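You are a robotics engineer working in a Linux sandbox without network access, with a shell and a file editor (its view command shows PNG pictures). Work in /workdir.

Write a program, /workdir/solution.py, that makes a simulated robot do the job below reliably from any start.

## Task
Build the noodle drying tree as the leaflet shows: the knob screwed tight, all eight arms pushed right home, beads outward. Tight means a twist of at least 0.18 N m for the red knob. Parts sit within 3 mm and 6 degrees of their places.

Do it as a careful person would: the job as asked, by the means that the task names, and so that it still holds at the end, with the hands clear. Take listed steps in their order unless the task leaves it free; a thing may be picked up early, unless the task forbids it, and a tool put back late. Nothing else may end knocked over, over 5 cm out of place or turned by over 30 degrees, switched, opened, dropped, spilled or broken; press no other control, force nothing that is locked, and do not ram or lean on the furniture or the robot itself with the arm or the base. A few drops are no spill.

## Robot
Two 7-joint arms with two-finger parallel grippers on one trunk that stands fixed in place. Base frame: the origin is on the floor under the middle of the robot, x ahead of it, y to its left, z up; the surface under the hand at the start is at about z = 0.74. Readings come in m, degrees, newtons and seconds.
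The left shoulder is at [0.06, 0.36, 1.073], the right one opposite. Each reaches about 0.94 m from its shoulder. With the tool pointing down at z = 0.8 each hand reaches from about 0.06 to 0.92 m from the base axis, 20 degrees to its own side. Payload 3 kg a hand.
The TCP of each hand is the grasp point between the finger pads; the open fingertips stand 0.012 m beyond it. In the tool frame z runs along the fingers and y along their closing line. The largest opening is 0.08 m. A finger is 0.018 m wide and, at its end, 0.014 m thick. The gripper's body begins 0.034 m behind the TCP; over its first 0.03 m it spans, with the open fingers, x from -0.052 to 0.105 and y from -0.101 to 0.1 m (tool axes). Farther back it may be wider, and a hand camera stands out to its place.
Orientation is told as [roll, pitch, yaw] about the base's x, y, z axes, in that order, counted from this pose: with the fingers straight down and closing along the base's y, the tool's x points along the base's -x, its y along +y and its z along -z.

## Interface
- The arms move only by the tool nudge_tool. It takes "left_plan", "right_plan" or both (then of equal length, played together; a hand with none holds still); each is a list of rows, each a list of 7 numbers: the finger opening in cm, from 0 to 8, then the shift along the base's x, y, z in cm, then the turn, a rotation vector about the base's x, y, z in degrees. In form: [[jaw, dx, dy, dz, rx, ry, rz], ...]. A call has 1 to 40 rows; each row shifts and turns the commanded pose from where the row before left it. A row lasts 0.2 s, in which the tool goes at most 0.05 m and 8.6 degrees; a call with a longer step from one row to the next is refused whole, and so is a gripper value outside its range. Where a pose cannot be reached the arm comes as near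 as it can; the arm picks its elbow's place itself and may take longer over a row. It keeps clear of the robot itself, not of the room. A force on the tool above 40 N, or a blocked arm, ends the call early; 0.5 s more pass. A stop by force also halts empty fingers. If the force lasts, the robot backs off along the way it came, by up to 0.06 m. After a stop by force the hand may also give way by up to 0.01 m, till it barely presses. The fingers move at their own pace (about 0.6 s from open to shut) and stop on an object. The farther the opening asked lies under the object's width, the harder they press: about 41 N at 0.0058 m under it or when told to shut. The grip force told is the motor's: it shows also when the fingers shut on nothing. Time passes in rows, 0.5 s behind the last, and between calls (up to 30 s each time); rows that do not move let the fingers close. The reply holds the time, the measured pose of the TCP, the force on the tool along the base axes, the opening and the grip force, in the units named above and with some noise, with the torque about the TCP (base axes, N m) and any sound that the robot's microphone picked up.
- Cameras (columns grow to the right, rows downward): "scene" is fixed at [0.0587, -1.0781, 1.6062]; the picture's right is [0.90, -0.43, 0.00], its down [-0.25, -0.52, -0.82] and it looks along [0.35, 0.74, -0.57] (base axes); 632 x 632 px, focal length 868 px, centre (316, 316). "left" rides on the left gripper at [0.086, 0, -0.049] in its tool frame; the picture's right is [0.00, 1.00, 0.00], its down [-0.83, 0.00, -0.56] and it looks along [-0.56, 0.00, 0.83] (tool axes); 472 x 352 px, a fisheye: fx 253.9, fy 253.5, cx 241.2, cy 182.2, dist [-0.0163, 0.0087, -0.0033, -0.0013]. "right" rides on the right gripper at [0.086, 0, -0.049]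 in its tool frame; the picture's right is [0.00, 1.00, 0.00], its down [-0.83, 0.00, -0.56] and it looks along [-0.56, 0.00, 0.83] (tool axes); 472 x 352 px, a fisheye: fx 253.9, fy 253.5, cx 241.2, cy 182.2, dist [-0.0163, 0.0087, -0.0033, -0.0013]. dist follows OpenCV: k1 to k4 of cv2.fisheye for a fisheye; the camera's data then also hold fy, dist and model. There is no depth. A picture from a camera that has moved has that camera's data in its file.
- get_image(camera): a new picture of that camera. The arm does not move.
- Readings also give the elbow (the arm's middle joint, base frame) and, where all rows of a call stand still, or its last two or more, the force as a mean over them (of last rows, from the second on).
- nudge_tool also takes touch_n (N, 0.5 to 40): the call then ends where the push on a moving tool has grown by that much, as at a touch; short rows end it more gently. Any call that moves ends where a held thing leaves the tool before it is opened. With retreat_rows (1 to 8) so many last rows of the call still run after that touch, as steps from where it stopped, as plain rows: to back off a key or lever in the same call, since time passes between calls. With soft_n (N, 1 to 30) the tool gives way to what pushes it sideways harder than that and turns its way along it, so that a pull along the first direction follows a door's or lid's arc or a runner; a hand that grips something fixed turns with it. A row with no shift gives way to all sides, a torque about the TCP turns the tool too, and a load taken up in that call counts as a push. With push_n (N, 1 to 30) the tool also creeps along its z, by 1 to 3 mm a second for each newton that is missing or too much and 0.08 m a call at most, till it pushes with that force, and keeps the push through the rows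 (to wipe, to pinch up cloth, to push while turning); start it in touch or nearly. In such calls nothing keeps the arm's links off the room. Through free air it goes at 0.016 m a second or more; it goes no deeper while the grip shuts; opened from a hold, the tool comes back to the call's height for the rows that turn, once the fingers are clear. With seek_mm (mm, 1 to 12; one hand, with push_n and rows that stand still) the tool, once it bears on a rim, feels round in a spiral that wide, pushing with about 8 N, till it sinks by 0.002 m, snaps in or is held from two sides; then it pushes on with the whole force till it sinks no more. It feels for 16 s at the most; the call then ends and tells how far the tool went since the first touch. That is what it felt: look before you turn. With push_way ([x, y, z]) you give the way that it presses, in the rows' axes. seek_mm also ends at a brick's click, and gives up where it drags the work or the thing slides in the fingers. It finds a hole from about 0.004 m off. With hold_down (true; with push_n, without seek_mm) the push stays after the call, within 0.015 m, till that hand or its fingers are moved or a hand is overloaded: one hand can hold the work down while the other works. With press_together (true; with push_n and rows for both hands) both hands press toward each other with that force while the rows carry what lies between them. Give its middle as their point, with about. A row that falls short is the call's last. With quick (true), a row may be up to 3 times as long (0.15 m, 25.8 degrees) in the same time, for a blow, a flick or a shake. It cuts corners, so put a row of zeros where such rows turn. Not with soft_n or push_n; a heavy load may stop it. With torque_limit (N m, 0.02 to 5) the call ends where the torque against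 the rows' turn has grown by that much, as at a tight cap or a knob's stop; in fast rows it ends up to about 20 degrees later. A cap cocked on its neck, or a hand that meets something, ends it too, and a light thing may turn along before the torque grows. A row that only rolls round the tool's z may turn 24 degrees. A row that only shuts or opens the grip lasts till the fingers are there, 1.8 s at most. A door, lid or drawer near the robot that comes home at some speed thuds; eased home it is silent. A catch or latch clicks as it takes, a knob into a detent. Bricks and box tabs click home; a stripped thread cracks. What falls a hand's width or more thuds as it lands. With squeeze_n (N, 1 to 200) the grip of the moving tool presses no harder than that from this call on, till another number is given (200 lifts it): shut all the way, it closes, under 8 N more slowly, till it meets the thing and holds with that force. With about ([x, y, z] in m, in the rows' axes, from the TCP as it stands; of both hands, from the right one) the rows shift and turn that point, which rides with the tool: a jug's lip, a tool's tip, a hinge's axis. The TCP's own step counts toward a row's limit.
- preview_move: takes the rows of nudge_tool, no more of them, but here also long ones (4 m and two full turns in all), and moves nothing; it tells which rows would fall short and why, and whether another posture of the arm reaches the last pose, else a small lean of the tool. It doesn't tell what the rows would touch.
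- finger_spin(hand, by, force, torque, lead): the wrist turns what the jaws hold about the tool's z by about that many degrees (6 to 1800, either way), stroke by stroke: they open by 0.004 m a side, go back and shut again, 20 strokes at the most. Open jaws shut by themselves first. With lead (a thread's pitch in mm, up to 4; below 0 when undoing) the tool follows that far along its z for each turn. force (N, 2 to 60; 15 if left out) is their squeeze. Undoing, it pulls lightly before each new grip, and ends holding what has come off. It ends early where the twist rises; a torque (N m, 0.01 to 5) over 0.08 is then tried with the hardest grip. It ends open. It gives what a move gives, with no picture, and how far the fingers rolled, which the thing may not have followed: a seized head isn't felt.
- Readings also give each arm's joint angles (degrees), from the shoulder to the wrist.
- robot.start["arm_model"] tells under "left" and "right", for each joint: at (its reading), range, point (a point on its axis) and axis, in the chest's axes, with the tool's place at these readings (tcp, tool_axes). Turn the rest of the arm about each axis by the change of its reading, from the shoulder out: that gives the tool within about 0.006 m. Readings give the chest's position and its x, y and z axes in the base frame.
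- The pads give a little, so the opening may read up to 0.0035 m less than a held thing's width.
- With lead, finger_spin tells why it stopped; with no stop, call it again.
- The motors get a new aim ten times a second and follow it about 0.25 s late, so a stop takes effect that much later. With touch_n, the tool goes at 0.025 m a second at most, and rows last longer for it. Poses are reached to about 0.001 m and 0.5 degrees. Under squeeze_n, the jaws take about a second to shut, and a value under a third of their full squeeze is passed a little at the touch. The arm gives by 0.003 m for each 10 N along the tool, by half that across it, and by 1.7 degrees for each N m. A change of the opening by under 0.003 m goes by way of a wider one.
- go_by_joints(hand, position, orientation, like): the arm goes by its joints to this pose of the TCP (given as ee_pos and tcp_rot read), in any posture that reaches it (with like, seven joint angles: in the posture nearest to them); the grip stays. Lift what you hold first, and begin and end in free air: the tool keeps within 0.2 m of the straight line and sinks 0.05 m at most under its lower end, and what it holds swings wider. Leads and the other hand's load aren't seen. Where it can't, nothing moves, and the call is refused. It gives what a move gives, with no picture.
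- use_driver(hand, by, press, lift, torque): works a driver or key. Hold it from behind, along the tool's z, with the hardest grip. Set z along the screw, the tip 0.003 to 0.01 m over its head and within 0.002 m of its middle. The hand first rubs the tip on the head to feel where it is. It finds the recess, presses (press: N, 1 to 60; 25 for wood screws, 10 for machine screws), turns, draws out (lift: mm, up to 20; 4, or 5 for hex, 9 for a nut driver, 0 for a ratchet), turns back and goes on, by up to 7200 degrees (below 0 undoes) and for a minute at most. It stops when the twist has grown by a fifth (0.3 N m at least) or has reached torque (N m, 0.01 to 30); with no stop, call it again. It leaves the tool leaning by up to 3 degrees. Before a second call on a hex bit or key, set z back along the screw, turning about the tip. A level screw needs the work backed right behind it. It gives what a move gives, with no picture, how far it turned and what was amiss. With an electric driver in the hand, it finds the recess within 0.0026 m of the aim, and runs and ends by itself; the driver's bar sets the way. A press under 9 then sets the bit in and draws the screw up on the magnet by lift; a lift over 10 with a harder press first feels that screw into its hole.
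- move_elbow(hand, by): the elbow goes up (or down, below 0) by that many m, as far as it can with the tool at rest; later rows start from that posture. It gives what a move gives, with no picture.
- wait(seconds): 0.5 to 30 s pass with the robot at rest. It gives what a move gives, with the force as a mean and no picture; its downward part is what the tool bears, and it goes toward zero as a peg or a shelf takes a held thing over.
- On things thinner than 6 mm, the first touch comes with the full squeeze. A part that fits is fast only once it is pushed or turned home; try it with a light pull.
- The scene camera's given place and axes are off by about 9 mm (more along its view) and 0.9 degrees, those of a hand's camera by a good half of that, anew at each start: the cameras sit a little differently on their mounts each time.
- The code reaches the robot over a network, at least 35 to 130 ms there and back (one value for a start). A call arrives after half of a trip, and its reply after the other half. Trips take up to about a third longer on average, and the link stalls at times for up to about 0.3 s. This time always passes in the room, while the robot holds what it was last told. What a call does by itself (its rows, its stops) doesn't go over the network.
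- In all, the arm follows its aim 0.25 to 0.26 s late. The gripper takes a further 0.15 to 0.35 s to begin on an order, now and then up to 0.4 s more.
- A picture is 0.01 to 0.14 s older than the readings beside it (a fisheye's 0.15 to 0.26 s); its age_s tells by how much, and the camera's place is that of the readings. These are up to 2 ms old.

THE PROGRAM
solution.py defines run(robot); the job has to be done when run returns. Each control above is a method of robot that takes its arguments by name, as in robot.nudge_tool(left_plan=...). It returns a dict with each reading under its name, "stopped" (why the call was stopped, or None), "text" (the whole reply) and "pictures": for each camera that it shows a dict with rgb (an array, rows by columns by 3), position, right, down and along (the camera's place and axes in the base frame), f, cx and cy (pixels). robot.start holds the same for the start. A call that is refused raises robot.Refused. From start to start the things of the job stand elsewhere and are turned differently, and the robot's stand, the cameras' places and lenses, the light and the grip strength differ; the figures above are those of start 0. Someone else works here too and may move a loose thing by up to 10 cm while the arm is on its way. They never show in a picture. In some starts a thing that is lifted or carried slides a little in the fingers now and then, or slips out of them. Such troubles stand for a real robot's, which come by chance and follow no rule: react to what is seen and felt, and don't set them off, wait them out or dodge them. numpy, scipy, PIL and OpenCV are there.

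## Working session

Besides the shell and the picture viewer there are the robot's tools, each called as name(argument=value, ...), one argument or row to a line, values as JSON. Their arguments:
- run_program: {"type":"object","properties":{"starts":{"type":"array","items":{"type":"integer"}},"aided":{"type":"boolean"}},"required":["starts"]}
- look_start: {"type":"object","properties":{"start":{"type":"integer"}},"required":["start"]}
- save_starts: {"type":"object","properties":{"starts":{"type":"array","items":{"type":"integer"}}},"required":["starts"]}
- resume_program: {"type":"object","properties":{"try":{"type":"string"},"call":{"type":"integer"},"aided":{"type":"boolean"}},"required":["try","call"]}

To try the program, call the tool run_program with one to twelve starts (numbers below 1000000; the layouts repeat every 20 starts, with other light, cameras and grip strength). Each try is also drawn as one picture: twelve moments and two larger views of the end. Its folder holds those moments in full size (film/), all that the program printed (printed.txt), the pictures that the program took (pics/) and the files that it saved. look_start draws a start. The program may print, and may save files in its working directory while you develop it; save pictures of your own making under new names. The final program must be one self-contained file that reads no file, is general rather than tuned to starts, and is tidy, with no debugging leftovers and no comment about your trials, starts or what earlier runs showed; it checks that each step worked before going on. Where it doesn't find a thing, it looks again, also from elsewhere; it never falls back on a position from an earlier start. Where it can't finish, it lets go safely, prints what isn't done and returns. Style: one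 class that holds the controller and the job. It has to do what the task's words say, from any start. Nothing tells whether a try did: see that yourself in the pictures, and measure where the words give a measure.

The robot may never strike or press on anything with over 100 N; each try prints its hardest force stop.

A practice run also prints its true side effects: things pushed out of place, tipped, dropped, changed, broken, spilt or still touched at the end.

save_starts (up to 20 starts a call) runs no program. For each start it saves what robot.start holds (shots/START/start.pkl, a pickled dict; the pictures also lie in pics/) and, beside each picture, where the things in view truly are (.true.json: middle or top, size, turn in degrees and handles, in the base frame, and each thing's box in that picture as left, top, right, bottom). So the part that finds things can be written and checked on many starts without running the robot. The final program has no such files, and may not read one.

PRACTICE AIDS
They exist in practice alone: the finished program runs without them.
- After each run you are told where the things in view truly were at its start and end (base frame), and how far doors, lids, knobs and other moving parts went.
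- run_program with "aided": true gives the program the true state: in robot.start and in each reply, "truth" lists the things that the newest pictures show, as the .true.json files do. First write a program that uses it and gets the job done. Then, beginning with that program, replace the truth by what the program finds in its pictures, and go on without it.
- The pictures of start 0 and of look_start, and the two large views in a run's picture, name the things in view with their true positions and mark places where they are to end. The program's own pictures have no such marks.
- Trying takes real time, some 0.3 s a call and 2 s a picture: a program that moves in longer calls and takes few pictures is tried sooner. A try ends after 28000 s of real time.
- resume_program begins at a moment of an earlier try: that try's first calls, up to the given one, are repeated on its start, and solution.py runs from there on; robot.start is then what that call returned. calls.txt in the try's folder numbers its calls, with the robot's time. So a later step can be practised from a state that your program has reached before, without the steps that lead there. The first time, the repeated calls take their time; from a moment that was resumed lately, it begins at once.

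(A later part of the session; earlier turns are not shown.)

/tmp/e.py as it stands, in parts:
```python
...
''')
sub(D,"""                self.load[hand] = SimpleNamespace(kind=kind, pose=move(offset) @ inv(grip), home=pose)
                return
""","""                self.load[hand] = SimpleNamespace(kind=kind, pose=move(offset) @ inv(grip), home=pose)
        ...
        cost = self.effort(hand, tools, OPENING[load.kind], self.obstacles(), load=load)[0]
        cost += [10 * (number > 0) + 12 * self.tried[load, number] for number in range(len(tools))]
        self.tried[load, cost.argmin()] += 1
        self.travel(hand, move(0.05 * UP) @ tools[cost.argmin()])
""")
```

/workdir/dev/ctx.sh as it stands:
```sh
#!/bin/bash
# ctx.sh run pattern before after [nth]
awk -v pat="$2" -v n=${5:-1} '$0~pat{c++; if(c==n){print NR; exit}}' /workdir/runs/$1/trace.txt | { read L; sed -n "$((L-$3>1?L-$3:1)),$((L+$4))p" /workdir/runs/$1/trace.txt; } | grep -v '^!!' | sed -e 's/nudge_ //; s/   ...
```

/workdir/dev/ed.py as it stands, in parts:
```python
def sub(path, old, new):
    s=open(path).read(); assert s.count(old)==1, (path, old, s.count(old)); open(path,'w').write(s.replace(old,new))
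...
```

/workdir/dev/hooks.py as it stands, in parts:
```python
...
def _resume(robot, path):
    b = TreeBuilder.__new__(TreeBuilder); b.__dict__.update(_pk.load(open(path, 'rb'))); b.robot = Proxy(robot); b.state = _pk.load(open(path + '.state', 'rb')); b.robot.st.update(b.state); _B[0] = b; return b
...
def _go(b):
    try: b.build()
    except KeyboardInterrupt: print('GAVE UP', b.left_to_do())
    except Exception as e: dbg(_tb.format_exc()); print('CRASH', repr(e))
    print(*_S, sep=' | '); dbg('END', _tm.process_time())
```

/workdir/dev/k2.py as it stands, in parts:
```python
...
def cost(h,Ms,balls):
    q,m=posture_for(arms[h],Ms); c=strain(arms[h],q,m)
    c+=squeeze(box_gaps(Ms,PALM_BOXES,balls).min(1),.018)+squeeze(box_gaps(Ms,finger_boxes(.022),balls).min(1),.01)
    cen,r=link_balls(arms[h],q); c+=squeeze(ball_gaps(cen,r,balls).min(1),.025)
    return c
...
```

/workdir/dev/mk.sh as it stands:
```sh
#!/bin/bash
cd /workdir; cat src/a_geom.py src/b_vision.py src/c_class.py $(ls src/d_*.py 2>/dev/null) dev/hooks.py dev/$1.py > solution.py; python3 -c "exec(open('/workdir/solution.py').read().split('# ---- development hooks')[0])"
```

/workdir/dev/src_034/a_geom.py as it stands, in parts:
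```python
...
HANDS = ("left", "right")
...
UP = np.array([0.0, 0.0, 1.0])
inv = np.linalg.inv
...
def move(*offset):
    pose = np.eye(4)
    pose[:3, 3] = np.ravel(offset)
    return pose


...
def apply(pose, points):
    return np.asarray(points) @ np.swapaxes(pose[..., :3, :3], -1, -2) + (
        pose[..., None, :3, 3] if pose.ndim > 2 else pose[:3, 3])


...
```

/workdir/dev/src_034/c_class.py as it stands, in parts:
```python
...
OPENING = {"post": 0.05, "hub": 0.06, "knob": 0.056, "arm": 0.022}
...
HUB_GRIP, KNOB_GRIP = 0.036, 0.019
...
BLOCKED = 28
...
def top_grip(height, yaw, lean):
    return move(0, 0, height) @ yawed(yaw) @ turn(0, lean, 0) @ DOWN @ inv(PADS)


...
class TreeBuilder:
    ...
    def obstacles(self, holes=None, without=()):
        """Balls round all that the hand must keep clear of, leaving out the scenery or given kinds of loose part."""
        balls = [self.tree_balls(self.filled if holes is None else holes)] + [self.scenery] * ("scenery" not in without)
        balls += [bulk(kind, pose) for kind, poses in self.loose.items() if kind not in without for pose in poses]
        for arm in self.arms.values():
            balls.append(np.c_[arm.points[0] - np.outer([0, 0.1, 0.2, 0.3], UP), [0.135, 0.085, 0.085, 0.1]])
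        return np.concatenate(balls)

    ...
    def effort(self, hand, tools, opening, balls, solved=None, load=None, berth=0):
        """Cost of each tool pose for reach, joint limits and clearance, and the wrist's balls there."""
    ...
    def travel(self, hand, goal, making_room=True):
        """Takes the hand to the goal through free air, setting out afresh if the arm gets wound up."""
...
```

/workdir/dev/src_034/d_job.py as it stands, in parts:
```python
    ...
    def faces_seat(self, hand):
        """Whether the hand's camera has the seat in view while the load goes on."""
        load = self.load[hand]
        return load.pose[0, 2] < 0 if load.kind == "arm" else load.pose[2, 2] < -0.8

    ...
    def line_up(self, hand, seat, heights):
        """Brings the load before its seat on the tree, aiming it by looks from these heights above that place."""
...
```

```bash
cd /workdir; python3 - <<'EOF'
s=open('/tmp/e.py').read()
s=s.replace("""        cost += [10 * (number > 0) + 12 * self.tried[load, number] for number in range(len(tools))]
        self.tried[load, cost.argmin()] += 1
        self.travel(hand, move(0.05 * UP) @ tools[cost.argmin()])
""","""        cost[1:] += BLOCKED / 2
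        load.returns += 1
        self.travel(hand, move(0.05 * UP) @ tools[np.argsort(cost)[load.returns // 3]])
""")
s=s.replace("""inv(grip), home=pose)
                self.snags = []""","""inv(grip), home=pose, returns=0)
                self.snags = []""")
s+='''
sub(D,"""        body, balls = move(apply(pose, KNOB_GRIP * UP)), self.obstacles(without=["knob"])
        picks, puts = (np.array([body @ top_grip(0, yaw, lean) for yaw in range(0, 360, 15)]) for lean in (50, -20))
        costs = np.array([sum(self.effort(hand, tools, OPENING["knob"], balls)[0] for tools in (picks, puts))
                          for hand in HANDS])
""","""        body, balls = move(apply(pose, KNOB_GRIP * UP)), self.obstacles(without=["knob"])
        picks, puts = (np.array([body @ top_grip(0, yaw, lean) for yaw in range(0, 360, 15)]) for lean in (50, -20))
        costs = np.array([self.effort(hand, picks, OPENING["knob"], balls)[0] for hand in HANDS])
""")
sub(D,"""        self.line_up(hand, seat, (0.03, 0))
""","""        self.line_up(hand, seat, (0.03,) if kind == "knob" and not self.faces_seat(hand) else (0.03, 0))
""")
'''
open('/tmp/e.py','w').write(s)
EOF
python3 /tmp/e.py; grep -n "def put_back" -A 20 src/d_job.py; cat dev/r7.py | head -30; ls dev/*.py; grep -n "resume" dev/r*.py | head
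```

```text
149:    def put_back(self, hand):
150-        """Lays the load down where it came from or, if the hand does not get there, turned or nearer to the foot.
151-        A load that already sits in the tree is only let go."""
152-        load = self.load[hand]
153-        if load.home is None:
154-            return self.release(hand, load.kind, -self.aim[hand][:3, 2])
155-        middle = middle_of(load.kind, load.home)
156-        inward = (self.foot[:3, 3] - middle) * [1, 1, 0]
157-        tools = np.array([move(middle + share * inward) @ yawed(yaw) @ move(-middle) @ load.home @ inv(load.pose)
158-                          for share in (0, 0.2, 0.4) for yaw in range(0, 360, 30)])
159-        cost = self.effort(hand, tools, OPENING[load.kind], self.obstacles(), load=load)[0]
160-        cost[1:] += BLOCKED / 2
161-        load.returns += 1
162-        self.travel(hand, move(0.05 * UP) @ tools[np.argsort(cost)[load.returns // 3]])
163-        self.shift(hand, -0.058 * UP, 0.003, touch_n=3)
164-        self.loose[load.kind] = []
165-        return self.release(hand, load.kind, UP)
166-
167-    def faces_seat(self, hand):
168-        """Whether the hand's camera has the seat in view while the load goes on."""
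169-        load = self.load[hand]
# whole job with drops made on purpose in mid-carry or over the seat, to practise the recovery
_fetch = TreeBuilder.fetch; _play = TreeBuilder.play; _pic = TreeBuilder.picture; _cnt = Counter(); _due = [None]; _PLAN = [{}]
_PLANS = [
    {('knob', 1): 'tip', ('arm', 1): 'seat', ('arm', 6): 'seat'},
    {('post', 1): 'mid', ('hub', 1): 'mid', ('knob', 1): 'mid', ('arm', 2): 'mid', ('arm', 9): 'seat'},
    {('post', 1): 'seat', ('hub', 1): 'seat', ('knob', 1): 'seat', ('arm', 4): 'seat', ('arm', 7): 'mid'},
]
def _drop(s, hand):
    kind = s.load[hand].kind; _due[0] = None
    s.load[hand], s.loose[kind] = None, []
    s.set_opening(hand, OPENING[kind] + .01)
    raise RuntimeError(f'test drop {kind}')
def _f(s, hand, kind, number, grip, roll=0):
    _fetch(s, hand, kind, number, grip, roll); _cnt[kind] += 1
    _due[0] = _PLAN[0].get((kind, _cnt[kind]))
    if _due[0] == 'tip':
        a = s.aim[hand]; _due[0] = None
        s.line(hand, move(-0.025 * UP) @ a @ turn(0, 50 * (1 if (a @ turn(0, 50, 0))[2, 0] > 0 else -1), 0))
        try: _drop(s, hand)
        finally: s.shift(hand, 0.04 * UP)
def _pl(s, hand, poses, **o):
    if _due[0] == 'mid' and s.load[hand] and len(poses) > 6:
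        _play(s, hand, poses[:int(len(poses) * .55)], **o); _drop(s, hand)
    return _play(s, hand, poses, **o)
def _pi(s, hand):
    if _due[0] == 'seat' and s.load[hand]: _drop(s, hand)
    return _pic(s, hand)
TreeBuilder.fetch = _f; TreeBuilder.play = _pl; TreeBuilder.picture = _pi
_cal = TreeBuilder.calibrate
_WHICH = {(325, -161): 0, (534, 18): 1, (446, 14): 2, (480, -82): 1, (448, -58): 2, (514, -116): 0}
dev/base.py
dev/base2.py
dev/bd.py
dev/c1.py
dev/cam.py
dev/cl.py
dev/e1.py
dev/e10.py
dev/e11.py
dev/e12.py
dev/e2.py
dev/e3.py
dev/e4.py
dev/e5.py
dev/e6.py
dev/e7.py
dev/e8.py
dev/e9.py
dev/ed.py
dev/eng.py
dev/final_031.py
dev/h1.py
dev/h2.py
dev/hooks.py
dev/ih.py
dev/k1.py
dev/k2.py
dev/kn.py
dev/lay.py
dev/lv.py
dev/lv0.py
dev/mont.py
dev/mv.py
dev/off.py
dev/pl.py
dev/q.py
dev/r1.py
dev/r2.py
dev/r3.py
dev/r4.py
dev/r5.py
dev/r6.py
dev/r7.py
dev/r8.py
dev/rv.py
dev/sc.py
dev/show.py
dev/t1.py
dev/t2.py
dev/t3.py
dev/t4.py
dev/t5.py
dev/t6.py
dev/t7.py
dev/unused.py
dev/v1.py
dev/v2.py
dev/vv.py
dev/r3.py:2:    b=_resume(robot,'/workdir/runs/017_start0/hub.pkl'); _save(b,'stock')
dev/r4.py:8:    b = _resume(robot, '/workdir/runs/022_start5/step0312.pkl'); _save(b, 'stock')
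```

```bash
cd /workdir; cat dev/r4.py; ls runs/034_start30/step*.pkl | sed -n '12,22p'; grep -n "^STEP" runs/034_start23/trace.txt | tail -8; ls runs/034_start30 | grep -v "pkl" | head; grep -n "^STEP" runs/034_start30/trace.txt | sed -n '18,26p'
cat > dev/r9.py <<'EOF'
_LIMIT = 12
def run(robot):
    b = _resume(robot, '/workdir/runs/PATH'); b.snags = []
    _go(b)
EOF
cat > dev/res.sh <<'EOF'
#!/bin/bash
# res.sh RUN CALL : dev build that resumes from that step
cd /workdir; printf "_LIMIT = ${3:-12}\ndef run(robot):\n    b = _resume(robot, '/workdir/runs/$1/step%04d.pkl'); b.snags = getattr(b, 'snags', [])\n    ${4:-pass}\n    _go(b)\n" $2 > dev/r9.py; dev/mk.sh r9
EOF
chmod +x dev/res.sh
```

```text
def true_depth(b, hole):
    T = b.state.get('truth') or []
    hub = [t for t in T if t['name'] == 'green hub'][0]; tool = b.tool(HAND)
    arm = min([t for t in T if t['name'] == 'drying arm'], key=lambda t: norm(np.array(t['centre']) - tool[:3, 3]))
    return f"out {norm(np.subtract(arm['centre'], hub['centre'])[:2])*1000-83:.1f} z{arm['centre'][2]*1000:.0f} t{arm['tilt']} hub {np.array(hub['centre'][:2])*1000}"
def run(robot):
    global HAND
    b = _resume(robot, '/workdir/runs/022_start5/step0312.pkl'); _save(b, 'stock')
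    b.state.update(robot.start)
    plan = b.plan_arm(b.loose['arm']); hand = HAND = plan.hand; seat = SEATS['hub'] @ hole_pose(plan.hole)
    b.fetch(hand, 'arm', plan.rod, plan.grip, plan.roll); keep = move(-0.0007 * (inv(b.tool(hand))[:3,:3] @ -UP)) @ b.load[hand].pose
    b.line_up(hand, seat, 0.075); load = b.load[hand]; load.pose = keep
    _save(b, 'front'); dbg('FRONT', _N[0])
    target = b.post @ seat; axis = target[:3, 2]; gap = 0.031
    def rows(n, step): return [move(-axis * step * (k + 1)) @ b.aim[hand] for k in range(n)]
    def trial(x, y, pitch):
        b.settle(hand, target @ nudged([x, y, 1000 * gap, 0, pitch, 0]) @ inv(load.pose)); t0 = b.state['time_s']
        b.play(hand, rows(40, 0.0012), touch_n=3); out = [f"{b.shortfall(hand, seat)*1000:.1f}"]
        for k in range(5):
            before = b.shortfall(hand, seat)
            b.play(hand, [b.aim[hand]] * 14, push_n=4, push_way=(-axis).tolist(), soft_n=1); b.aim[hand] = b.tool(hand)
            out.append(f"{b.shortfall(hand, seat)*1000:.1f}")
            if before - b.shortfall(hand, seat) < 0.0007: break
        d = inv(target) @ b.tool(hand) @ load.pose
        print(x, y, pitch, f"{b.state['time_s']-t0:.0f}s", *out, f"tip{d[:2,3]*1000} rot{rotvec(d)[1]:.1f}", true_depth(b, plan.hole))
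        b.line(hand, target @ nudged([-0.7, 0, 1000 * d[2,3] + 5, 0, 0, 0]) @ inv(load.pose), 0.002)
        b.line(hand, target @ nudged([-0.7, 0, 1000 * gap, 0, 0, 0]) @ inv(load.pose), 0.002)
    for a in [(0,0,0),(-2,0,0),(-3.5,0,0),(-5,0,0),(2,0,0),(3.5,0,0),(-1,3,0),(-1,-3,0),(-1,0,2.5),(-1,0,-2.5)]: trial(*a)
runs/034_start30/step0228.pkl
runs/034_start30/step0241.pkl
runs/034_start30/step0250.pkl
runs/034_start30/step0270.pkl
runs/034_start30/step0311.pkl
runs/034_start30/step0322.pkl
runs/034_start30/step0330.pkl
runs/034_start30/step0350.pkl
runs/034_start30/step0371.pkl
runs/034_start30/step0379.pkl
runs/034_start30/step0399.pkl
1189:STEP call 1153 t1904
1217:STEP call 1180 t1952
1240:STEP call 1196 t1978
1251:STEP call 1214 t1998
1274:STEP call 1236 t2039
1297:STEP call 1252 t2065
1310:STEP call 1273 t2090
1364:STEP call 1317 t2174
calls.txt
film
film.png
pics
printed.txt
solution.py
trace.txt
332:STEP call 330 t570
344:STEP call 350 t591
365:STEP call 371 t618
376:STEP call 379 t628
388:STEP call 399 t650
442:STEP call 417 t673
453:STEP call 425 t684
465:STEP call 445 t706
519:STEP call 463 t729
```

```bash
cd /workdir; dev/res.sh 034_start30 379 6 "b.doubtful = False; b.loose['arm'] = b.loose['arm']"; cat dev/r9.py
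```

```text
_LIMIT = 6
def run(robot):
    b = _resume(robot, '/workdir/runs/034_start30/step0379.pkl'); b.snags = getattr(b, 'snags', [])
    b.doubtful = False; b.loose['arm'] = b.loose['arm']
    _go(b)
```

resume_program(
  try="034_start30",
  call=379,
  aided=true,
)

```text
start 30: the program ran to its end; ended at 1417 s after 469 calls; force stops 0; side effects: noodle post is still touched; picture: runs/035_start30/film.png
truly, at the start (base frame, m): marble foot middle [0.755, -0.096, 0.767], turned -84.0 degrees; square post middle [0.817, 0.129, 0.752], turned 100.0 degrees; green hub middle [0.847, -0.302, 0.759], turned 76.0 degrees; drying arm middle [0.657, 0.311, 0.763], turned -91.0 degrees; drying arm middle [0.656, 0.271, 0.763], turned -91.0 degrees; drying arm middle [0.656, 0.233, 0.763], turned -91.0 degrees; drying arm middle [0.655, 0.195, 0.763], turned -91.0 degrees; drying arm middle [0.683, -0.298, 0.763], turned -81.0 degrees; drying arm middle [0.689, -0.338, 0.763], turned -81.0 degrees; drying arm middle [0.695, -0.375, 0.763], turned -81.0 degrees; drying arm middle [0.701, -0.411, 0.763], turned -81.0 degrees; red knob middle [0.682, -0.497, 0.757], turned -74.0 degrees; notched rest middle [0.662, 0.253, 0.751], turned -91.0 degrees; notched rest middle [0.698, -0.355, 0.751], turned -81.0 degrees
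truly, at the end (base frame, m): marble foot middle [0.755, -0.096, 0.767], turned -84.0 degrees; square post middle [0.756, -0.097, 0.978], turned -84.0 degrees; green hub middle [0.755, -0.096, 0.814], turned 6.0 degrees; drying arm middle [0.657, 0.311, 0.763], turned -91.0 degrees; drying arm middle [0.656, 0.271, 0.763], turned -91.0 degrees; drying arm middle [0.656, 0.233, 0.763], turned -91.0 degrees; drying arm middle [0.655, 0.195, 0.763], turned -91.0 degrees; drying arm middle [0.683, -0.298, 0.763], turned -81.0 degrees; drying arm middle [0.689, -0.338, 0.763], turned -81.0 degrees; drying arm middle [0.695, -0.375, 0.763], turned -81.0 degrees; drying arm middle [0.701, -0.411, 0.763], turned -81.0 degrees; red knob middle [0.825, -0.431, 0.756], turned -152.0 degrees; leaflet middle [1.036, 0.047, 0.873], turned -80.0 degrees; notched rest middle [0.698, -0.355, 0.751], turned -81.0 degrees; notched rest middle [0.662, 0.253, 0.751], turned -91.0 degrees
GAVE UP ['the post is not on', 'the hub is not on', 'the knob is not on', 'the knob is not tight', '8 of the arms are not in', 'the tree is not checked']
#102 the knob does not go onto its seat | #164 the post touched something before its seat | #230 the post touched something before its seat | #283 the post no longer lies where it was | #340 the post touched something before its seat | #405 the post touched something before its seat | #469 the post touched something before its seat
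```

```bash
cd /workdir; grep -v "^refine knob" runs/035_start30/trace.txt | sed -e 's/nudge_ //; s/  */ /g; s/([0-9.]*s)//; s/ q\[[^]]*\]//' | cut -c1-180 | head -135
```

```text
STEP call 0 t628
 #2 t636 r n17 p[ 359.1 -500.5 1129.8] F[0.7, 0.6, 1.0] w0.0798 
 #3 t639 go_by_ r n0 p[ 360.5 -499.8 1139.7] F[0.3, -0.3, 0.7] w0.0798 
unwind right 
 #5 t640 r n2 p[ 360.4 -499.7 1139.8] F[-0.6, 0.3, 0.4] w0.0798 
 #7 t642 l n7 p[ 414.1 329.3 1115.6] F[-0.9, 0.1, 0.6] w0.0796 
 #9 t644 l n4 p[ 398. 380.7 1139.6] F[1.0, -0.4, 0.2] w0.0796 
 #10 t645 go_by_ l n0 p[ 360.2 500.1 1140.6] F[0.4, 0.2, -0.1] w0.0796 
unwind left 
 #12 t647 l n7 p[ 420.4 329.9 1110.1] F[1.2, 0.2, 0.5] w0.0796 
 #14 picture 1 left 
 #16 t651 l n9 p[ 641. 220. 1110.5] F[0.2, 0.8, -0.5] w0.0796 
 #18 picture 2 left 
 #20 t655 l n12 p[ 359.6 500.4 1140.3] F[0.7, -0.3, 0.0] w0.0796 
 #22 t657 r n7 p[ 419.8 -329.1 1109.8] F[0.6, 0.1, 0.4] w0.0798 
 #24 picture 3 right 
 #26 t661 r n9 p[ 640.4 -218.4 1109.2] F[1.1, 0.0, 0.1] w0.0798 
 #28 picture 4 right 
candidates knob [0.74 0.32] 
STEP call 28 t662
 #30 t667 r n17 p[ 828.3 -477.2 830.8] F[0.0, -0.1, -0.6] w0.0798 
 #32 picture 5 right 
 #34 t670 r n7 p[ 825.4 -512.3 844.8] F[-0.9, 0.0, -0.4] w0.0798 
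 #36 picture 6 right 
candidates knob [0.96 0.23] 
route_costs r n10 worst 415.5 cost 521.2 
route_costs r n60 worst 0.3 cost 1.4 
 #38 t682 r n40 p[ 639.2 -484.4 1159.3] F[-0.5, -0.4, 0.4] w0.0559 
 #39 t688 r n28 p[ 839.6 -530.4 816.3] F[-0.1, -0.6, -0.3] w0.0559 
 #41 picture 7 right 
 #42 t692 r n8 p[ 840.6 -530.8 784.7] F[-0.2, -0.3, -0.9] w0.0559 {'touch_n': 6} 
 #43 t693 r n2 p[ 840.3 -529.4 785.6] F[-0.4, 0.0, 0.0] w0.0559 
 #44 t696 r n9 p[ 839.6 -529.8 758.2] F[0.3, 0.4, 0.1] w0.0559 {'touch_n': 3} 
 #45 t698 r n4 p[ 840. -529.4 758.1] F[0.5, 0.5, -0.2] w0.0325 
 #46 t700 r n7 p[ 840. -529.9 798.4] F[0.5, -0.3, -0.2] w0.0325 
fit_knob DONE knob call 46 
STEP call 46 t700
 #48 t703 r n15 p[ 828.8 -441.5 810.9] F[-0.7, -0.3, -0.6] w0.0325 
 #49 t708 r n21 p[ 828.5 -441.5 762.8] F[0.2, 0.1, 0.4] w0.0325 {'touch_n': 3} row 18 (right hand): touch 
 #50 t709 r n4 p[ 828.5 -441.5 762.8] F[0.7, -0.3, 0.1] w0.0564 
 #51 t711 r n7 p[ 828.3 -441.5 812.3] F[0.2, -0.1, -0.6] w0.0564 
STEP call 51 t711
 #53 t716 r n17 p[ 360.3 -500.2 1138.8] F[0.0, -0.2, 0.3] w0.0564 
 #55 t718 l n7 p[ 419.3 329.5 1109.6] F[0.4, 0.0, -0.5] w0.0796 
 #57 picture 8 left 
 #59 t721 l n9 p[ 638.9 219. 1109.7] F[-0.4, 0.7, 0.4] w0.0796 
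 #61 picture 9 left 
 #63 t726 l n12 p[ 358.9 499.6 1139.8] F[-0.2, 0.3, -0.5] w0.0796 
 #65 t728 r n7 p[ 420.2 -328.6 1109.3] F[0.8, 0.3, -0.3] w0.08 
 #67 picture 10 right 
 #69 t732 r n9 p[ 641.2 -219.5 1109. ] F[0.1, 0.4, 0.9] w0.08 
 #71 picture 11 right 
candidates knob [0.82 0.29] 
STEP call 71 t733
 #73 t737 r n15 p[ 818.7 -382.3 830.8] F[0.5, -0.6, 0.4] w0.08 
 #75 picture 12 right 
 #77 t740 r n5 p[ 818.7 -412.4 844.4] F[0.4, 0.1, 0.2] w0.08 
 #79 picture 13 right 
candidates knob [1.] 
choose_grip knob right grip [-4. 0. 19.]z[ 1. 0. -0.]x180.0 seat 90 
 #81 t749 r n23 p[ 822.8 -436. 819. ] F[0.1, -0.5, 0.3] w0.0558 
 #83 picture 14 right 
 #84 t752 r n8 p[ 822.9 -436.3 787. ] F[-0.4, 0.4, -0.1] w0.0558 {'touch_n': 6} 
 #85 t753 r n2 p[ 822.9 -436.4 787. ] F[-0.1, 0.0, -0.4] w0.0558 
 #86 t754 r n2 p[ 822.6 -434.8 788.5] F[-0.3, 1.1, 0.5] w0.0558 
 #87 t755 r n2 p[ 823.1 -436.3 788.4] F[0.2, 0.1, 0.2] w0.0558 
 #88 t758 r n9 p[ 823.1 -435.7 760.2] F[-0.4, 0.4, -0.1] w0.0558 {'touch_n': 3} 
 #89 t760 r n4 p[ 823.2 -435.6 760.3] F[-0.1, 1.0, 0.3] w0.0304 
 #90 t762 r n7 p[ 822.7 -435.2 800.8] F[-0.9, 0.2, 0.2] w0.0304 
route_costs r n10 worst 6.0 cost 11.6 
route_costs r n28 worst 3.5 cost 4.7 
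 #92 t772 r n40 p[ 756.1 -99.3 1161.4] F[0.5, -0.4, 0.2] w0.0304 
 #93 t774 r n7 p[ 755.8 -100.7 1059. ] F[-0.5, -0.3, 0.4] w0.0304 
 #95 picture 15 right red knob in tool [2.1 0.28 3.78] tilt 0
measure_load knob n1 first sup 0.81 sh[0.81] sc 0.52 change [0. 0.01 0.71][-0. -0. 0.]
 #96 t777 r n8 p[ 756.7 -100.6 1029.5] F[0.3, -0.1, 0.2] w0.0304 {'touch_n': 5} 
 #98 t780 r n3 p[ 756.8 -100.9 1022.1] F[0.2, -0.5, -0.9] w0.0304 {'touch_n': 6} 
 #99 t781 r n2 p[ 755.7 -99.9 1021.1] F[-0.5, -0.4, -0.1] w0.0304 
shortfall 14.5 
 #100 t785 r n14 p[ 755.9 -100.3 1004.6] F[0.2, -0.4, -1.0] w0.0304 {'touch_n': 3} 
shortfall -2.0 
 #101 t787 r n7 p[ 755.7 -100.3 1021.2] F[-0.6, 0.4, -0.1] w0.0304 
 #102 t788 r n2 p[ 755.6 -100.1 1036.1] F[0.9, 0.0, -0.3] w0.0304 
!! fit_knob RuntimeError('the knob does not go onto its seat')
SETBACK RuntimeError('the knob does not go onto its seat') ['fit_knob', 'carry_on', 'push_in']
STEP call 102 t788
route_costs r n10 worst 2.1 cost 3.2 
route_costs r n28 worst 2.1 cost 3.2 
 #104 t796 r n36 p[ 822.4 -435.1 809.7] F[0.3, -0.1, -0.6] w0.0304 
 #105 t798 move_e r n0 p[ 823.1 -435.4 809.7] F[0.6, -1.0, 0.0] w0.0304 {'by': 0.043750483288652164} 
 #106 t802 r n21 p[ 822.7 -434.8 760.2] F[0.6, -0.6, -0.3] w0.0304 {'touch_n': 3} row 19 (right hand): touch 
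 #107 t804 r n4 p[ 822.7 -434.8 760.1] F[-0.2, -0.2, -0.5] w0.0557 
 #108 t806 r n7 p[ 822.8 -434.9 810.4] F[-1.0, 0.6, 0.4] w0.0557 
STEP call 108 t806
 #110 t810 r n16 p[ 741.7 -80.2 1089. ] F[0.1, 0.0, 1.0] w0.0796 
 #112 picture 16 right 
 #114 t816 r n20 p[ 753.9 -117.8 1088.3] F[0.2, -0.6, -0.1] w0.0796 
 #116 picture 17 right 
refine foot sup 0.67 sh[0.84 0.21 0.19] sc 0.50 d[-0.45 0.22 0.01 -0. -0. 0.06] [754.6 -96.5 739.7]z[0. 0. 1.]x6.2 
see_foot True 
see_fitted hub False sup 0.04 sh[0.04] sc inf d[-0.01 0. 0. -0.3 -0.5 0. ] hub [755. -95.9 949.5]z[-0. 0. 1.]x8.0 
see_fitted post False sup 0.01 sh[0.01] sc inf d[-0.01 -0. 0. 0.27 -0.48 -0.16] hub [755. -95.9 949.5]z[-0. 0. 1.]x8.0 
review [] False set() proud [] 
STEP call 116 t818
 #118 t822 r n16 p[ 360.9 -500.6 1138.4] F[0.0, 0.4, 0.5] w0.0796 
 #120 t824 l n7 p[ 418.5 330.3 1108.2] F[-0.3, -0.3, 0.2] w0.0796 
 #122 picture 18 left 
 #124 t828 l n9 p[ 639.3 219.5 1109.2] F[-0.2, -0.9, 0.3] w0.0796 
 #126 picture 19 left 
 #128 t832 l n12 p[ 359.2 499.5 1139.1] F[-0.4, -1.2, -0.7] w0.0796 
 #130 t834 r n7 p[ 421.9 -330.6 1108. ] F[-0.6, -0.2, -0.9] w0.0796 
 #132 picture 20 right 
 #134 t838 r n9 p[ 641.9 -220.3 1108.6] F[-0.3, 0.1, 0.6] w0.0796 
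 #136 picture 21 right 
candidates post [0.75] 
STEP call 136 t839
 #138 t843 r n12 p[ 360.9 -501.9 1138.4] F[0.1, 0.3, 0.1] w0.0796 
 #140 t847 l n18 p[820.7 172.6 891.2] F[0.1, -0.7, 0.4] w0.0796 
 #142 picture 22 left 
route_costs l n10 worst 631.4 cost 784.9 
route_costs l n50 worst 0.1 cost 1.1 
 #144 t859 l n40 p[ 668.4 184.4 1159.4] F[0.3, -0.2, -0.9] w0.0796 
 #145 t864 l n25 p[817.4 127.5 900.7] F[-0.3, -0.1, -0.7] w0.0796 
 #147 picture 23 left 
candidates post [1.] 
refine post sup 0.99 sh[0.99] sc 0.15 d[ 0.01 -0.1 0.02 -0.01 0.02 -0.04] [807.3 248.7 751.7]z[ 0.1 -0.99 0. ]x-161.9 
choose_grip post left grip [ -3.9 -0. 109.2]z[0.98 0. 0.21]x-180.0 seat 0 
route_costs l n10 worst 73.0 cost 162.3 
route_costs l n54 worst 1.3 cost 1.8 
 #149 t877 l n40 p[745.5 162.4 950.3] F[0.2, -1.0, 0.8] w0.0496 
 #150 t880 l n11 p[820.5 141.2 815. ] F[-0.2, -0.2, 0.3] w0.0496 
 #152 picture 24 left 
refine post sup 0.99 sh[0.99] sc 0.10 d[ 0.38 -0.05 0.02 -0.01 -0. 0.03] [807.7 248.6 751.7]z[ 0.1 -0.99 0. ]x-129.5 
 #153 t883 l n8 p[821.1 141. 784.2] F[0.2, 1.1, -0.6] w0.0496 {'touch_n': 6} 
 #154 t884 l n2 p[819.6 140.8 783.6] F[-0.6, -0.6, 0.7] w0.0496 
```

View /workdir/runs/035_start30/film.png

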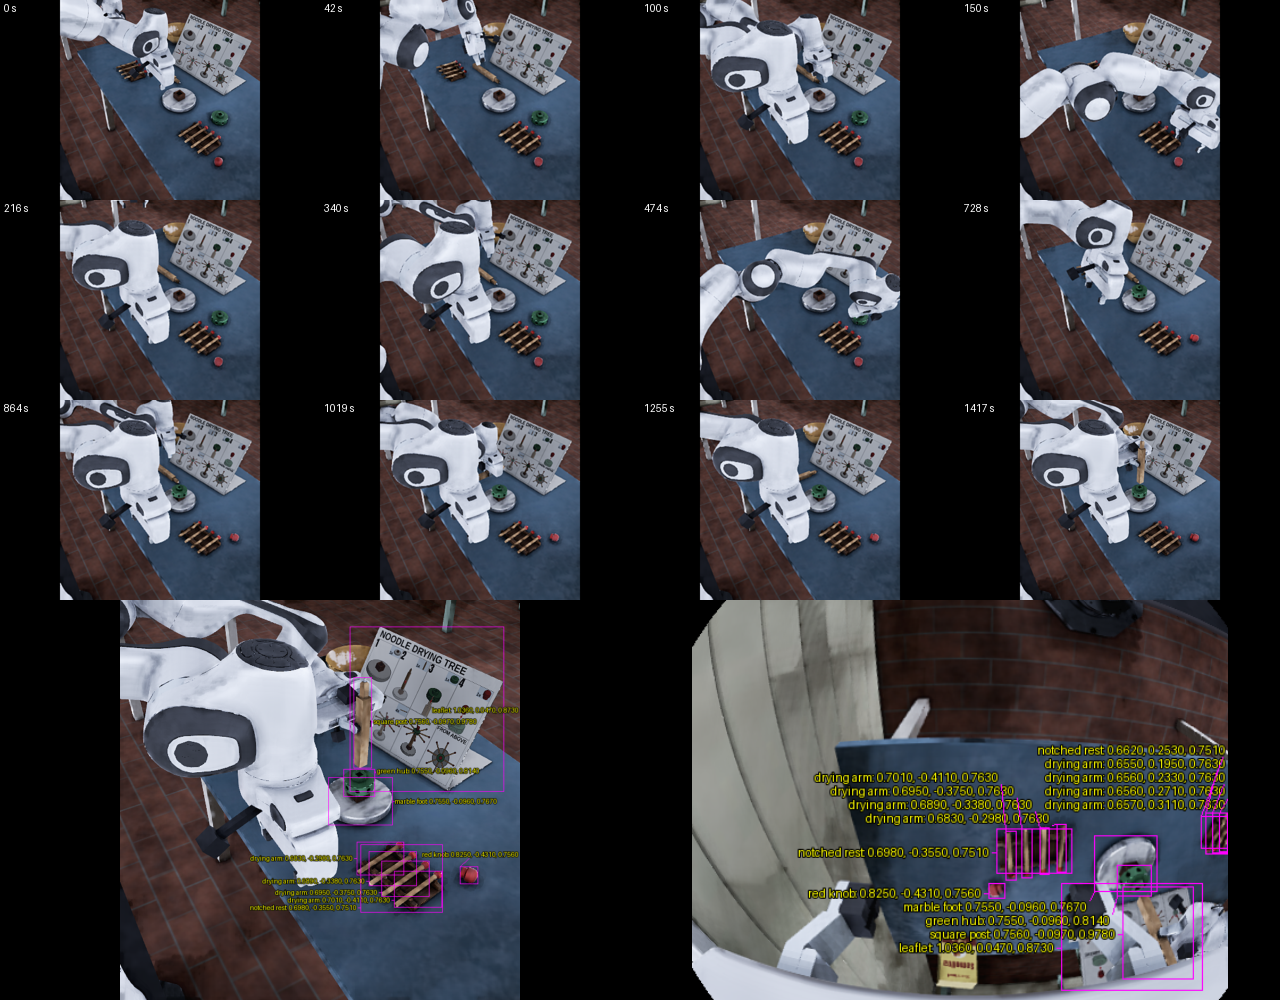

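```bash
cd /workdir; dev/mk.sh r8
```

```text
(no output)
```

run_program(
  starts=[23,29,30,31],
  aided=true,
)

```text
start 23: the program ran to its end; ended at 1180 s after 806 calls; force stops 0; side effects: none; picture: runs/036_start23/film.png
truly, at the start (base frame, m): marble foot middle [0.577, 0.08, 0.767], turned -28.0 degrees; square post middle [0.568, 0.317, 0.752], turned 58.0 degrees; green hub middle [0.35, 0.123, 0.759], turned -80.0 degrees; drying arm middle [0.348, 0.35, 0.763], turned -103.0 degrees; drying arm middle [0.339, 0.311, 0.763], turned -103.0 degrees; drying arm middle [0.33, 0.274, 0.763], turned -103.0 degrees; drying arm middle [0.321, 0.237, 0.763], turned -103.0 degrees; drying arm middle [0.37, -0.13, 0.763], turned -84.0 degrees; drying arm middle [0.374, -0.17, 0.763], turned -84.0 degrees; drying arm middle [0.378, -0.208, 0.763], turned -84.0 degrees; drying arm middle [0.382, -0.244, 0.763], turned -84.0 degrees; red knob middle [0.506, -0.275, 0.757], turned 76.0 degrees; leaflet middle [0.862, 0.084, 0.873], turned -90.0 degrees; notched rest middle [0.382, -0.187, 0.751], turned -84.0 degrees; notched rest middle [0.341, 0.292, 0.751], turned -103.0 degrees
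truly, at the end (base frame, m): marble foot middle [0.577, 0.08, 0.767], turned -28.0 degrees; square post middle [0.576, 0.08, 0.88], turned 152.0 degrees; green hub middle [0.576, 0.08, 0.969], turned -28.0 degrees; drying arm middle [0.348, 0.35, 0.763], turned -103.0 degrees; drying arm middle [0.339, 0.311, 0.763], turned -103.0 degrees; drying arm middle [0.33, 0.274, 0.763], turned -103.0 degrees; drying arm middle [0.321, 0.237, 0.763], turned -103.0 degrees; drying arm middle [0.37, -0.13, 0.763], turned -84.0 degrees; drying arm middle [0.374, -0.17, 0.763], turned -84.0 degrees; drying arm middle [0.378, -0.208, 0.763], turned -84.0 degrees; drying arm middle [0.382, -0.244, 0.763], turned -84.0 degrees; red knob middle [0.589, -0.412, 0.756], turned -122.0 degrees; notched rest middle [0.341, 0.292, 0.751], turned -103.0 degrees
Not done: the knob is not on; the knob is not tight; 8 of the arms are not in
#131 the post no longer lies where it was | #180 test drop post | #265 test drop hub | #347 test drop knob | #396 test drop knob | #488 the knob does not sit in the fingers as it should | #545 the knob does not sit in the fingers as it should | #605 the knob does not sit in the fingers as it should | #663 the knob does not sit in the fingers as it should | #725 the knob does not sit in the fingers as it should | #783 the knob does not sit in the fingers as it should

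start 29: the program ran to its end; ended at 1537 s after 890 calls; force stops 0; side effects: none; picture: runs/036_start29/film.png
truly, at the start (base frame, m): marble foot middle [0.58, 0.023, 0.767], turned 120.0 degrees; square post middle [0.648, 0.275, 0.752], turned 77.0 degrees; green hub middle [0.603, -0.257, 0.759], turned 60.0 degrees; drying arm middle [0.418, 0.335, 0.763], turned -82.0 degrees; drying arm middle [0.424, 0.296, 0.763], turned -82.0 degrees; drying arm middle [0.43, 0.258, 0.763], turned -82.0 degrees; drying arm middle [0.435, 0.22, 0.763], turned -82.0 degrees; drying arm middle [0.368, -0.157, 0.763], turned -71.0 degrees; drying arm middle [0.381, -0.194, 0.763], turned -71.0 degrees; drying arm middle [0.394, -0.23, 0.763], turned -71.0 degrees; drying arm middle [0.406, -0.264, 0.763], turned -71.0 degrees; red knob middle [0.579, -0.431, 0.757], turned 50.0 degrees; notched rest middle [0.433, 0.278, 0.751], turned -82.0 degrees; leaflet middle [0.821, -0.027, 0.873], turned -93.0 degrees; notched rest middle [0.393, -0.209, 0.751], turned -71.0 degrees
truly, at the end (base frame, m): marble foot middle [0.58, 0.023, 0.767], turned 120.0 degrees; square post middle [0.58, 0.023, 0.88], turned 30.0 degrees; green hub middle [0.58, 0.023, 0.969], turned 119.0 degrees; drying arm middle [0.652, 0.065, 0.961], turned -58.0 degrees; drying arm middle [0.558, -0.057, 0.961], turned 164.0 degrees; drying arm middle [0.507, -0.018, 0.961], turned 119.0 degrees; drying arm middle [0.604, 0.103, 0.961], turned -18.0 degrees; drying arm middle [0.499, 0.046, 0.961], turned -94.0 degrees; drying arm middle [0.66, 0.0, 0.961], turned -110.0 degrees; drying arm middle [0.539, 0.096, 0.961], turned 29.0 degrees; drying arm middle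 [0.621, -0.049, 0.961], turned -151.0 degrees; red knob middle [0.58, 0.023, 1.005], turned -178.0 degrees
The drying tree is built.
#138 test drop post | #223 test drop hub | #303 test drop knob | #350 test drop knob | #451 test drop arm | #570 test drop arm | #726 test drop arm

start 30: the program ran to its end; ended at 1752 s after 965 calls; force stops 0; side effects: none; picture: runs/036_start30/film.png
truly, at the start (base frame, m): marble foot middle [0.755, -0.096, 0.767], turned -84.0 degrees; square post middle [0.817, 0.129, 0.752], turned 100.0 degrees; green hub middle [0.847, -0.302, 0.759], turned 76.0 degrees; drying arm middle [0.657, 0.311, 0.763], turned -91.0 degrees; drying arm middle [0.656, 0.271, 0.763], turned -91.0 degrees; drying arm middle [0.656, 0.233, 0.763], turned -91.0 degrees; drying arm middle [0.655, 0.195, 0.763], turned -91.0 degrees; drying arm middle [0.683, -0.298, 0.763], turned -81.0 degrees; drying arm middle [0.689, -0.338, 0.763], turned -81.0 degrees; drying arm middle [0.695, -0.375, 0.763], turned -81.0 degrees; drying arm middle [0.701, -0.411, 0.763], turned -81.0 degrees; red knob middle [0.682, -0.497, 0.757], turned -74.0 degrees; notched rest middle [0.662, 0.253, 0.751], turned -91.0 degrees; notched rest middle [0.698, -0.355, 0.751], turned -81.0 degrees
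truly, at the end (base frame, m): marble foot middle [0.755, -0.096, 0.767], turned -84.0 degrees; square post middle [0.755, -0.096, 0.88], turned -84.0 degrees; green hub middle [0.755, -0.096, 0.969], turned 6.0 degrees; drying arm middle [0.703, -0.161, 0.961], turned 140.0 degrees; drying arm middle [0.746, -0.014, 0.961], turned 6.0 degrees; drying arm middle [0.806, -0.031, 0.961], turned -37.0 degrees; drying arm middle [0.838, -0.089, 0.961], turned -89.0 degrees; drying arm middle [0.821, -0.147, 0.961], turned 65.0 degrees; drying arm middle [0.672, -0.103, 0.961], turned 94.0 degrees; drying arm middle [0.765, -0.179, 0.961], turned -174.0 degrees; drying arm middle [0.691, -0.043, 0.961], turned 50.0 degrees; red knob middle [0.755, -0.096, 1.005], turned -111.0 degrees
The drying tree is built.
#146 test drop post | #254 test drop hub | #333 test drop knob | #382 test drop knob | #491 test drop arm | #634 test drop arm | #792 test drop arm

start 31: the program ran to its end; ended at 1901 s after 1087 calls; force stops 0; side effects: none; picture: runs/036_start31/film.png
truly, at the start (base frame, m): marble foot middle [0.582, -0.014, 0.767], turned 51.0 degrees; square post middle [0.688, 0.29, 0.752], turned 99.0 degrees; green hub middle [0.673, -0.22, 0.759], turned -96.0 degrees; drying arm middle [0.474, 0.315, 0.763], turned -51.0 degrees; drying arm middle [0.499, 0.285, 0.763], turned -51.0 degrees; drying arm middle [0.523, 0.255, 0.763], turned -51.0 degrees; drying arm middle [0.548, 0.226, 0.763], turned -51.0 degrees; drying arm middle [0.462, -0.265, 0.763], turned -71.0 degrees; drying arm middle [0.475, -0.303, 0.763], turned -71.0 degrees; drying arm middle [0.487, -0.339, 0.763], turned -71.0 degrees; drying arm middle [0.499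, -0.373, 0.763], turned -71.0 degrees; red knob middle [0.8, -0.42, 0.757], turned -67.0 degrees; notched rest middle [0.515, 0.274, 0.751], turned -51.0 degrees; notched rest middle [0.486, -0.318, 0.751], turned -71.0 degrees; leaflet middle [0.895, -0.093, 0.873], turned -86.0 degrees
truly, at the end (base frame, m): marble foot middle [0.582, -0.014, 0.767], turned 51.0 degrees; square post middle [0.582, -0.014, 0.88], turned -129.0 degrees; green hub middle [0.582, -0.014, 0.969], turned -129.0 degrees; drying arm middle [0.636, 0.049, 0.961], turned -40.0 degrees; drying arm middle [0.499, -0.022, 0.961], turned 95.0 degrees; drying arm middle [0.665, -0.005, 0.961], turned -82.0 degrees; drying arm middle [0.574, 0.068, 0.961], turned -163.0 degrees; drying arm middle [0.529, -0.079, 0.961], turned 142.0 degrees; drying arm middle [0.518, 0.039, 0.961], turned 49.0 degrees; drying arm middle [0.59, -0.097, 0.961], turned -174.0 degrees; drying arm middle [0.647, -0.067, 0.961], turned -127.0 degrees; red knob middle [0.582, -0.014, 1.005], turned -145.0 degrees
The drying tree is built.
#127 the post no longer lies where it was | #177 test drop post | #273 test drop hub | #350 test drop knob | #402 test drop knob | #538 the knob does not go onto its seat | #644 test drop arm | #772 test drop arm | #922 test drop arm
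```

```bash
cd /workdir; W=200 dev/ctx.sh 036_start23 "SETBACK.*does not sit" 18 1; grep -n "choose_grip knob" runs/036_start*/trace.txt | cut -c1-150; W=200 dev/ctx.sh 036_start31 "SETBACK.*does not go onto" 30 1
```

```text
refine knob sup 0.43 sh[0.43] sc 1.24 d[ 3.21 -3.32 -0.63 0.01 -0.08 16.24] [ 593.4 -390.4 766.9]z[ 0.55 -0.53 -0.64]x136.2 
refine knob sup 0.43 sh[0.43] sc 1.23 d[ 0.95 -0.56 -0.85 0.02 -0.03 0.79] [ 599.3 -395.8 772.7]z[ 0.04 -0.07 -1. ]x120.8 
refine knob sup 0.44 sh[0.44] sc 1.19 d[ 3.32 -2.33 1.82 0.05 0.08 -1.66] [ 587.9 -389.9 758.4]z[ 0.85 -0.53 -0. ]x148.6 
refine knob sup 0.45 sh[0.45] sc 1.23 d[ 3.85 -2.32 0.05 -0.02 0.02 -8.85] [ 592.6 -390.9 767.6]z[ 0.6 -0.48 -0.64]x141.2 
refine knob sup 0.46 sh[0.46] sc 1.11 d[ 0.83 -0.37 -1.42 0.11 -0.1 2.63] [ 598.6 -396.2 772.1]z[ 0.08 -0.04 -1. ]x152.6 
choose_grip knob right grip [-4. 0. 19.]z[ 1. -0. -0.]x-0.0 seat -90 
 #477 t668 r n7 p[ 598.9 -396.5 818.9] F[-0.2, -0.6, -0.5] w0.0557 
 #479 picture 91 right TH [576. 80.] -28.0 
refine knob sup 0.88 sh[0.88] sc 0.17 d[ 0.2 -0. 0.02 -0. -0. 0.65] [ 615.7 -406.8 755.6]z[-0.84 0.54 0. ]x145.8 
 #480 t671 r n8 p[ 599.3 -396.6 787.6] F[-0.2, -0.4, 0.6] w0.0557 {'tn': 6} 
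 #481 t673 r n9 p[ 599. -396.4 758.5] F[0.7, 0.0, 0.3] w0.0557 {'tn': 3} 
 #482 t675 r n4 p[ 598.9 -396.4 758.6] F[-0.5, -0.7, -0.6] w0.0304 
 #483 t677 r n7 p[ 599.8 -396.9 798.7] F[-0.5, -0.4, -0.6] w0.0304 
 #485 t686 r n40 p[ 575.1 78.5 1088.6] F[0.1, 0.5, 0.2] w0.0304 
 #486 t688 r n4 p[ 574.9 78.9 1059.6] F[0.0, 0.4, -0.3] w0.0304 
 #488 picture 92 right red knob in tool [-2.69 0.13 3.59] tilt 1 TH [576. 80.] -28.0 
measure_load knob n46 first sup 0.00 sh[0.] sc inf change [ 0. -0. 0.][ 0. 0. -0.]
SETBACK RuntimeError('the knob does not sit in the fingers as it should') ['fit_knob', 'carry_on', 'line_up', '_measure_load', 'measure_load']
STEP call 488 t689
runs/036_start23/trace.txt:307:choose_grip knob left grip [ 0.  0. 23.]z[-0. -0. -1.]x30.0 seat -90 (1.0s)
runs/036_start23/trace.txt:350:choose_grip knob left grip [ 0.  0. 23.]z[-0. -0. -1.]x30.0 seat 0 (1.2s)
runs/036_start23/trace.txt:502:choose_grip knob right grip [-4.  0. 19.]z[ 1. -0. -0.]x-0.0 seat -90 (0.9s)
runs/036_start23/trace.txt:589:choose_grip knob right grip [-4.  0. 19.]z[ 1. -0. -0.]x-0.0 seat -90 (0.9s)
runs/036_start23/trace.txt:677:choose_grip knob right grip [-4.  0. 19.]z[ 1. -0. -0.]x-0.0 seat -90 (0.9s)
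runs/036_start23/trace.txt:766:choose_grip knob right grip [-3.6 -1.  20.4]z[ 0.91  0.24 -0.34]x15.0 seat 0 (0.8s)
runs/036_start23/trace.txt:857:choose_grip knob right grip [-4.  0. 19.]z[ 1. -0. -0.]x-0.0 seat -90 (0.8s)
runs/036_start23/trace.txt:944:choose_grip knob right grip [-3.6 -1.  20.4]z[ 0.91  0.24 -0.34]x15.0 seat 0 (0.9s)
runs/036_start29/trace.txt:269:choose_grip knob right grip [-0. -0. 23.]z[ 0.  0. -1.]x-120.0 seat 0 (1.7s)
runs/036_start29/trace.txt:349:choose_grip knob right grip [-3.3  0.  21.3]z[ 0.82  0.   -0.57]x180.0 seat 90 (1.2s)
runs/036_start29/trace.txt:426:choose_grip knob right grip [-3.3  0.  21.3]z[ 0.82  0.   -0.57]x180.0 seat 90 (1.4s)
runs/036_start30/trace.txt:337:choose_grip knob right grip [-0. -0. 23.]z[ 0.  0. -1.]x-165.0 seat 0 (1.4s)
runs/036_start30/trace.txt:379:choose_grip knob right grip [ 0. -0. 23.]z[-0.  0. -1.]x-15.0 seat -90 (1.1s)
runs/036_start30/trace.txt:457:choose_grip knob right grip [-3.8  0.  20.4]z[ 0.94  0.   -0.34]x180.0 seat 90 (0.9s)
runs/036_start31/trace.txt:321:choose_grip knob right grip [ 0. -0. 23.]z[-0.  0. -1.]x-75.0 seat -90 (1.9s)
runs/036_start31/trace.txt:404:choose_grip knob right grip [-0. -0. 23.]z[ 0.  0. -1.]x-120.0 seat 0 (1.1s)
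runs/036_start31/trace.txt:570:choose_grip knob right grip [-4.  0. 19.]z[ 1.  0. -0.]x180.0 seat 90 (1.1s)
runs/036_start31/trace.txt:701:choose_grip knob right grip [-4.  0. 19.]z[ 1.  0. -0.]x180.0 seat 90 (2.0s)
 #517 t786 r n8 p[ 584.7 -16.2 1017.2] F[-0.3, -0.3, 0.8] w0.0308 {'tn': 4} row 8: touch 
shortfall 10.9 
 #518 t787 r n3 p[ 584.7 -16.3 1021.5] F[0.7, 1.1, -0.3] w0.0308 
 #519 t788 r n2 p[ 588.4 -18.8 1021.4] F[-0.2, 0.1, 0.3] w0.0308 {'tn': 6} 
shortfall 15.1 
 #520 t791 r n15 p[ 588.3 -19. 1010.5] F[-0.5, 0.0, 1.1] w0.0308 {'tn': 3} row 11: touch 
shortfall 4.2 
 #521 t793 r n4 p[ 588.3 -19.1 1015.2] F[-0.7, 0.7, 0.5] w0.0308 
 #523 t797 r n8 p[ 588.5 -19. 1010.5] F[0.3, -0.3, 0.4] w0.0308 {'tn': 4} row 8: touch 
shortfall 4.2 
 #524 t799 r n5 p[ 588.6 -19. 1021.2] F[-0.4, 0.7, 0.2] w0.0308 
 #525 t800 r n2 p[ 585.3 -19. 1021.3] F[0.4, 0.2, 0.3] w0.0308 {'tn': 6} 
shortfall 15.0 
 #526 t802 r n15 p[ 585.6 -19. 1016.5] F[-0.2, 0.4, 0.9] w0.0308 {'tn': 3} row 7: touch 
shortfall 10.2 
 #527 t803 r n4 p[ 585.6 -19. 1020.5] F[0.0, 0.0, -0.3] w0.0308 
 #529 t808 r n8 p[ 585.9 -19.1 1016.4] F[-0.3, 0.4, 1.0] w0.0308 {'tn': 4} row 8: touch 
shortfall 10.1 
 #530 t809 r n3 p[ 585.5 -19. 1020.7] F[-1.5, -0.6, -0.7] w0.0308 
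 #531 t810 r n2 p[ 587.1 -15.8 1020.5] F[0.7, 0.2, -0.8] w0.0308 {'tn': 6} 
 #532 t811 r n2 p[ 588.6 -16.2 1021.7] F[-0.1, 0.2, 0.5] w0.0308 
shortfall 15.4 
 #533 t813 r n15 p[ 588.4 -15.7 1016.2] F[-0.5, -0.2, 0.2] w0.0308 {'tn': 3} row 7: touch 
shortfall 9.9 
 #534 t814 r n4 p[ 588.5 -15.8 1020.6] F[-0.1, -0.4, 0.3] w0.0308 
 #536 t819 r n8 p[ 588.7 -15.7 1016.4] F[-0.5, -0.2, 1.7] w0.0308 {'tn': 4} row 8: touch 
shortfall 10.1 
 #537 t820 r n3 p[ 588.4 -15.7 1020.4] F[0.1, 0.2, 0.0] w0.0308 
 #538 t821 r n2 p[ 588.5 -15.7 1034. ] F[-0.3, -0.2, 0.1] w0.0308 
SETBACK RuntimeError('the knob does not go onto its seat') ['fit_knob', 'carry_on', 'push_in']
STEP call 538 t821
```

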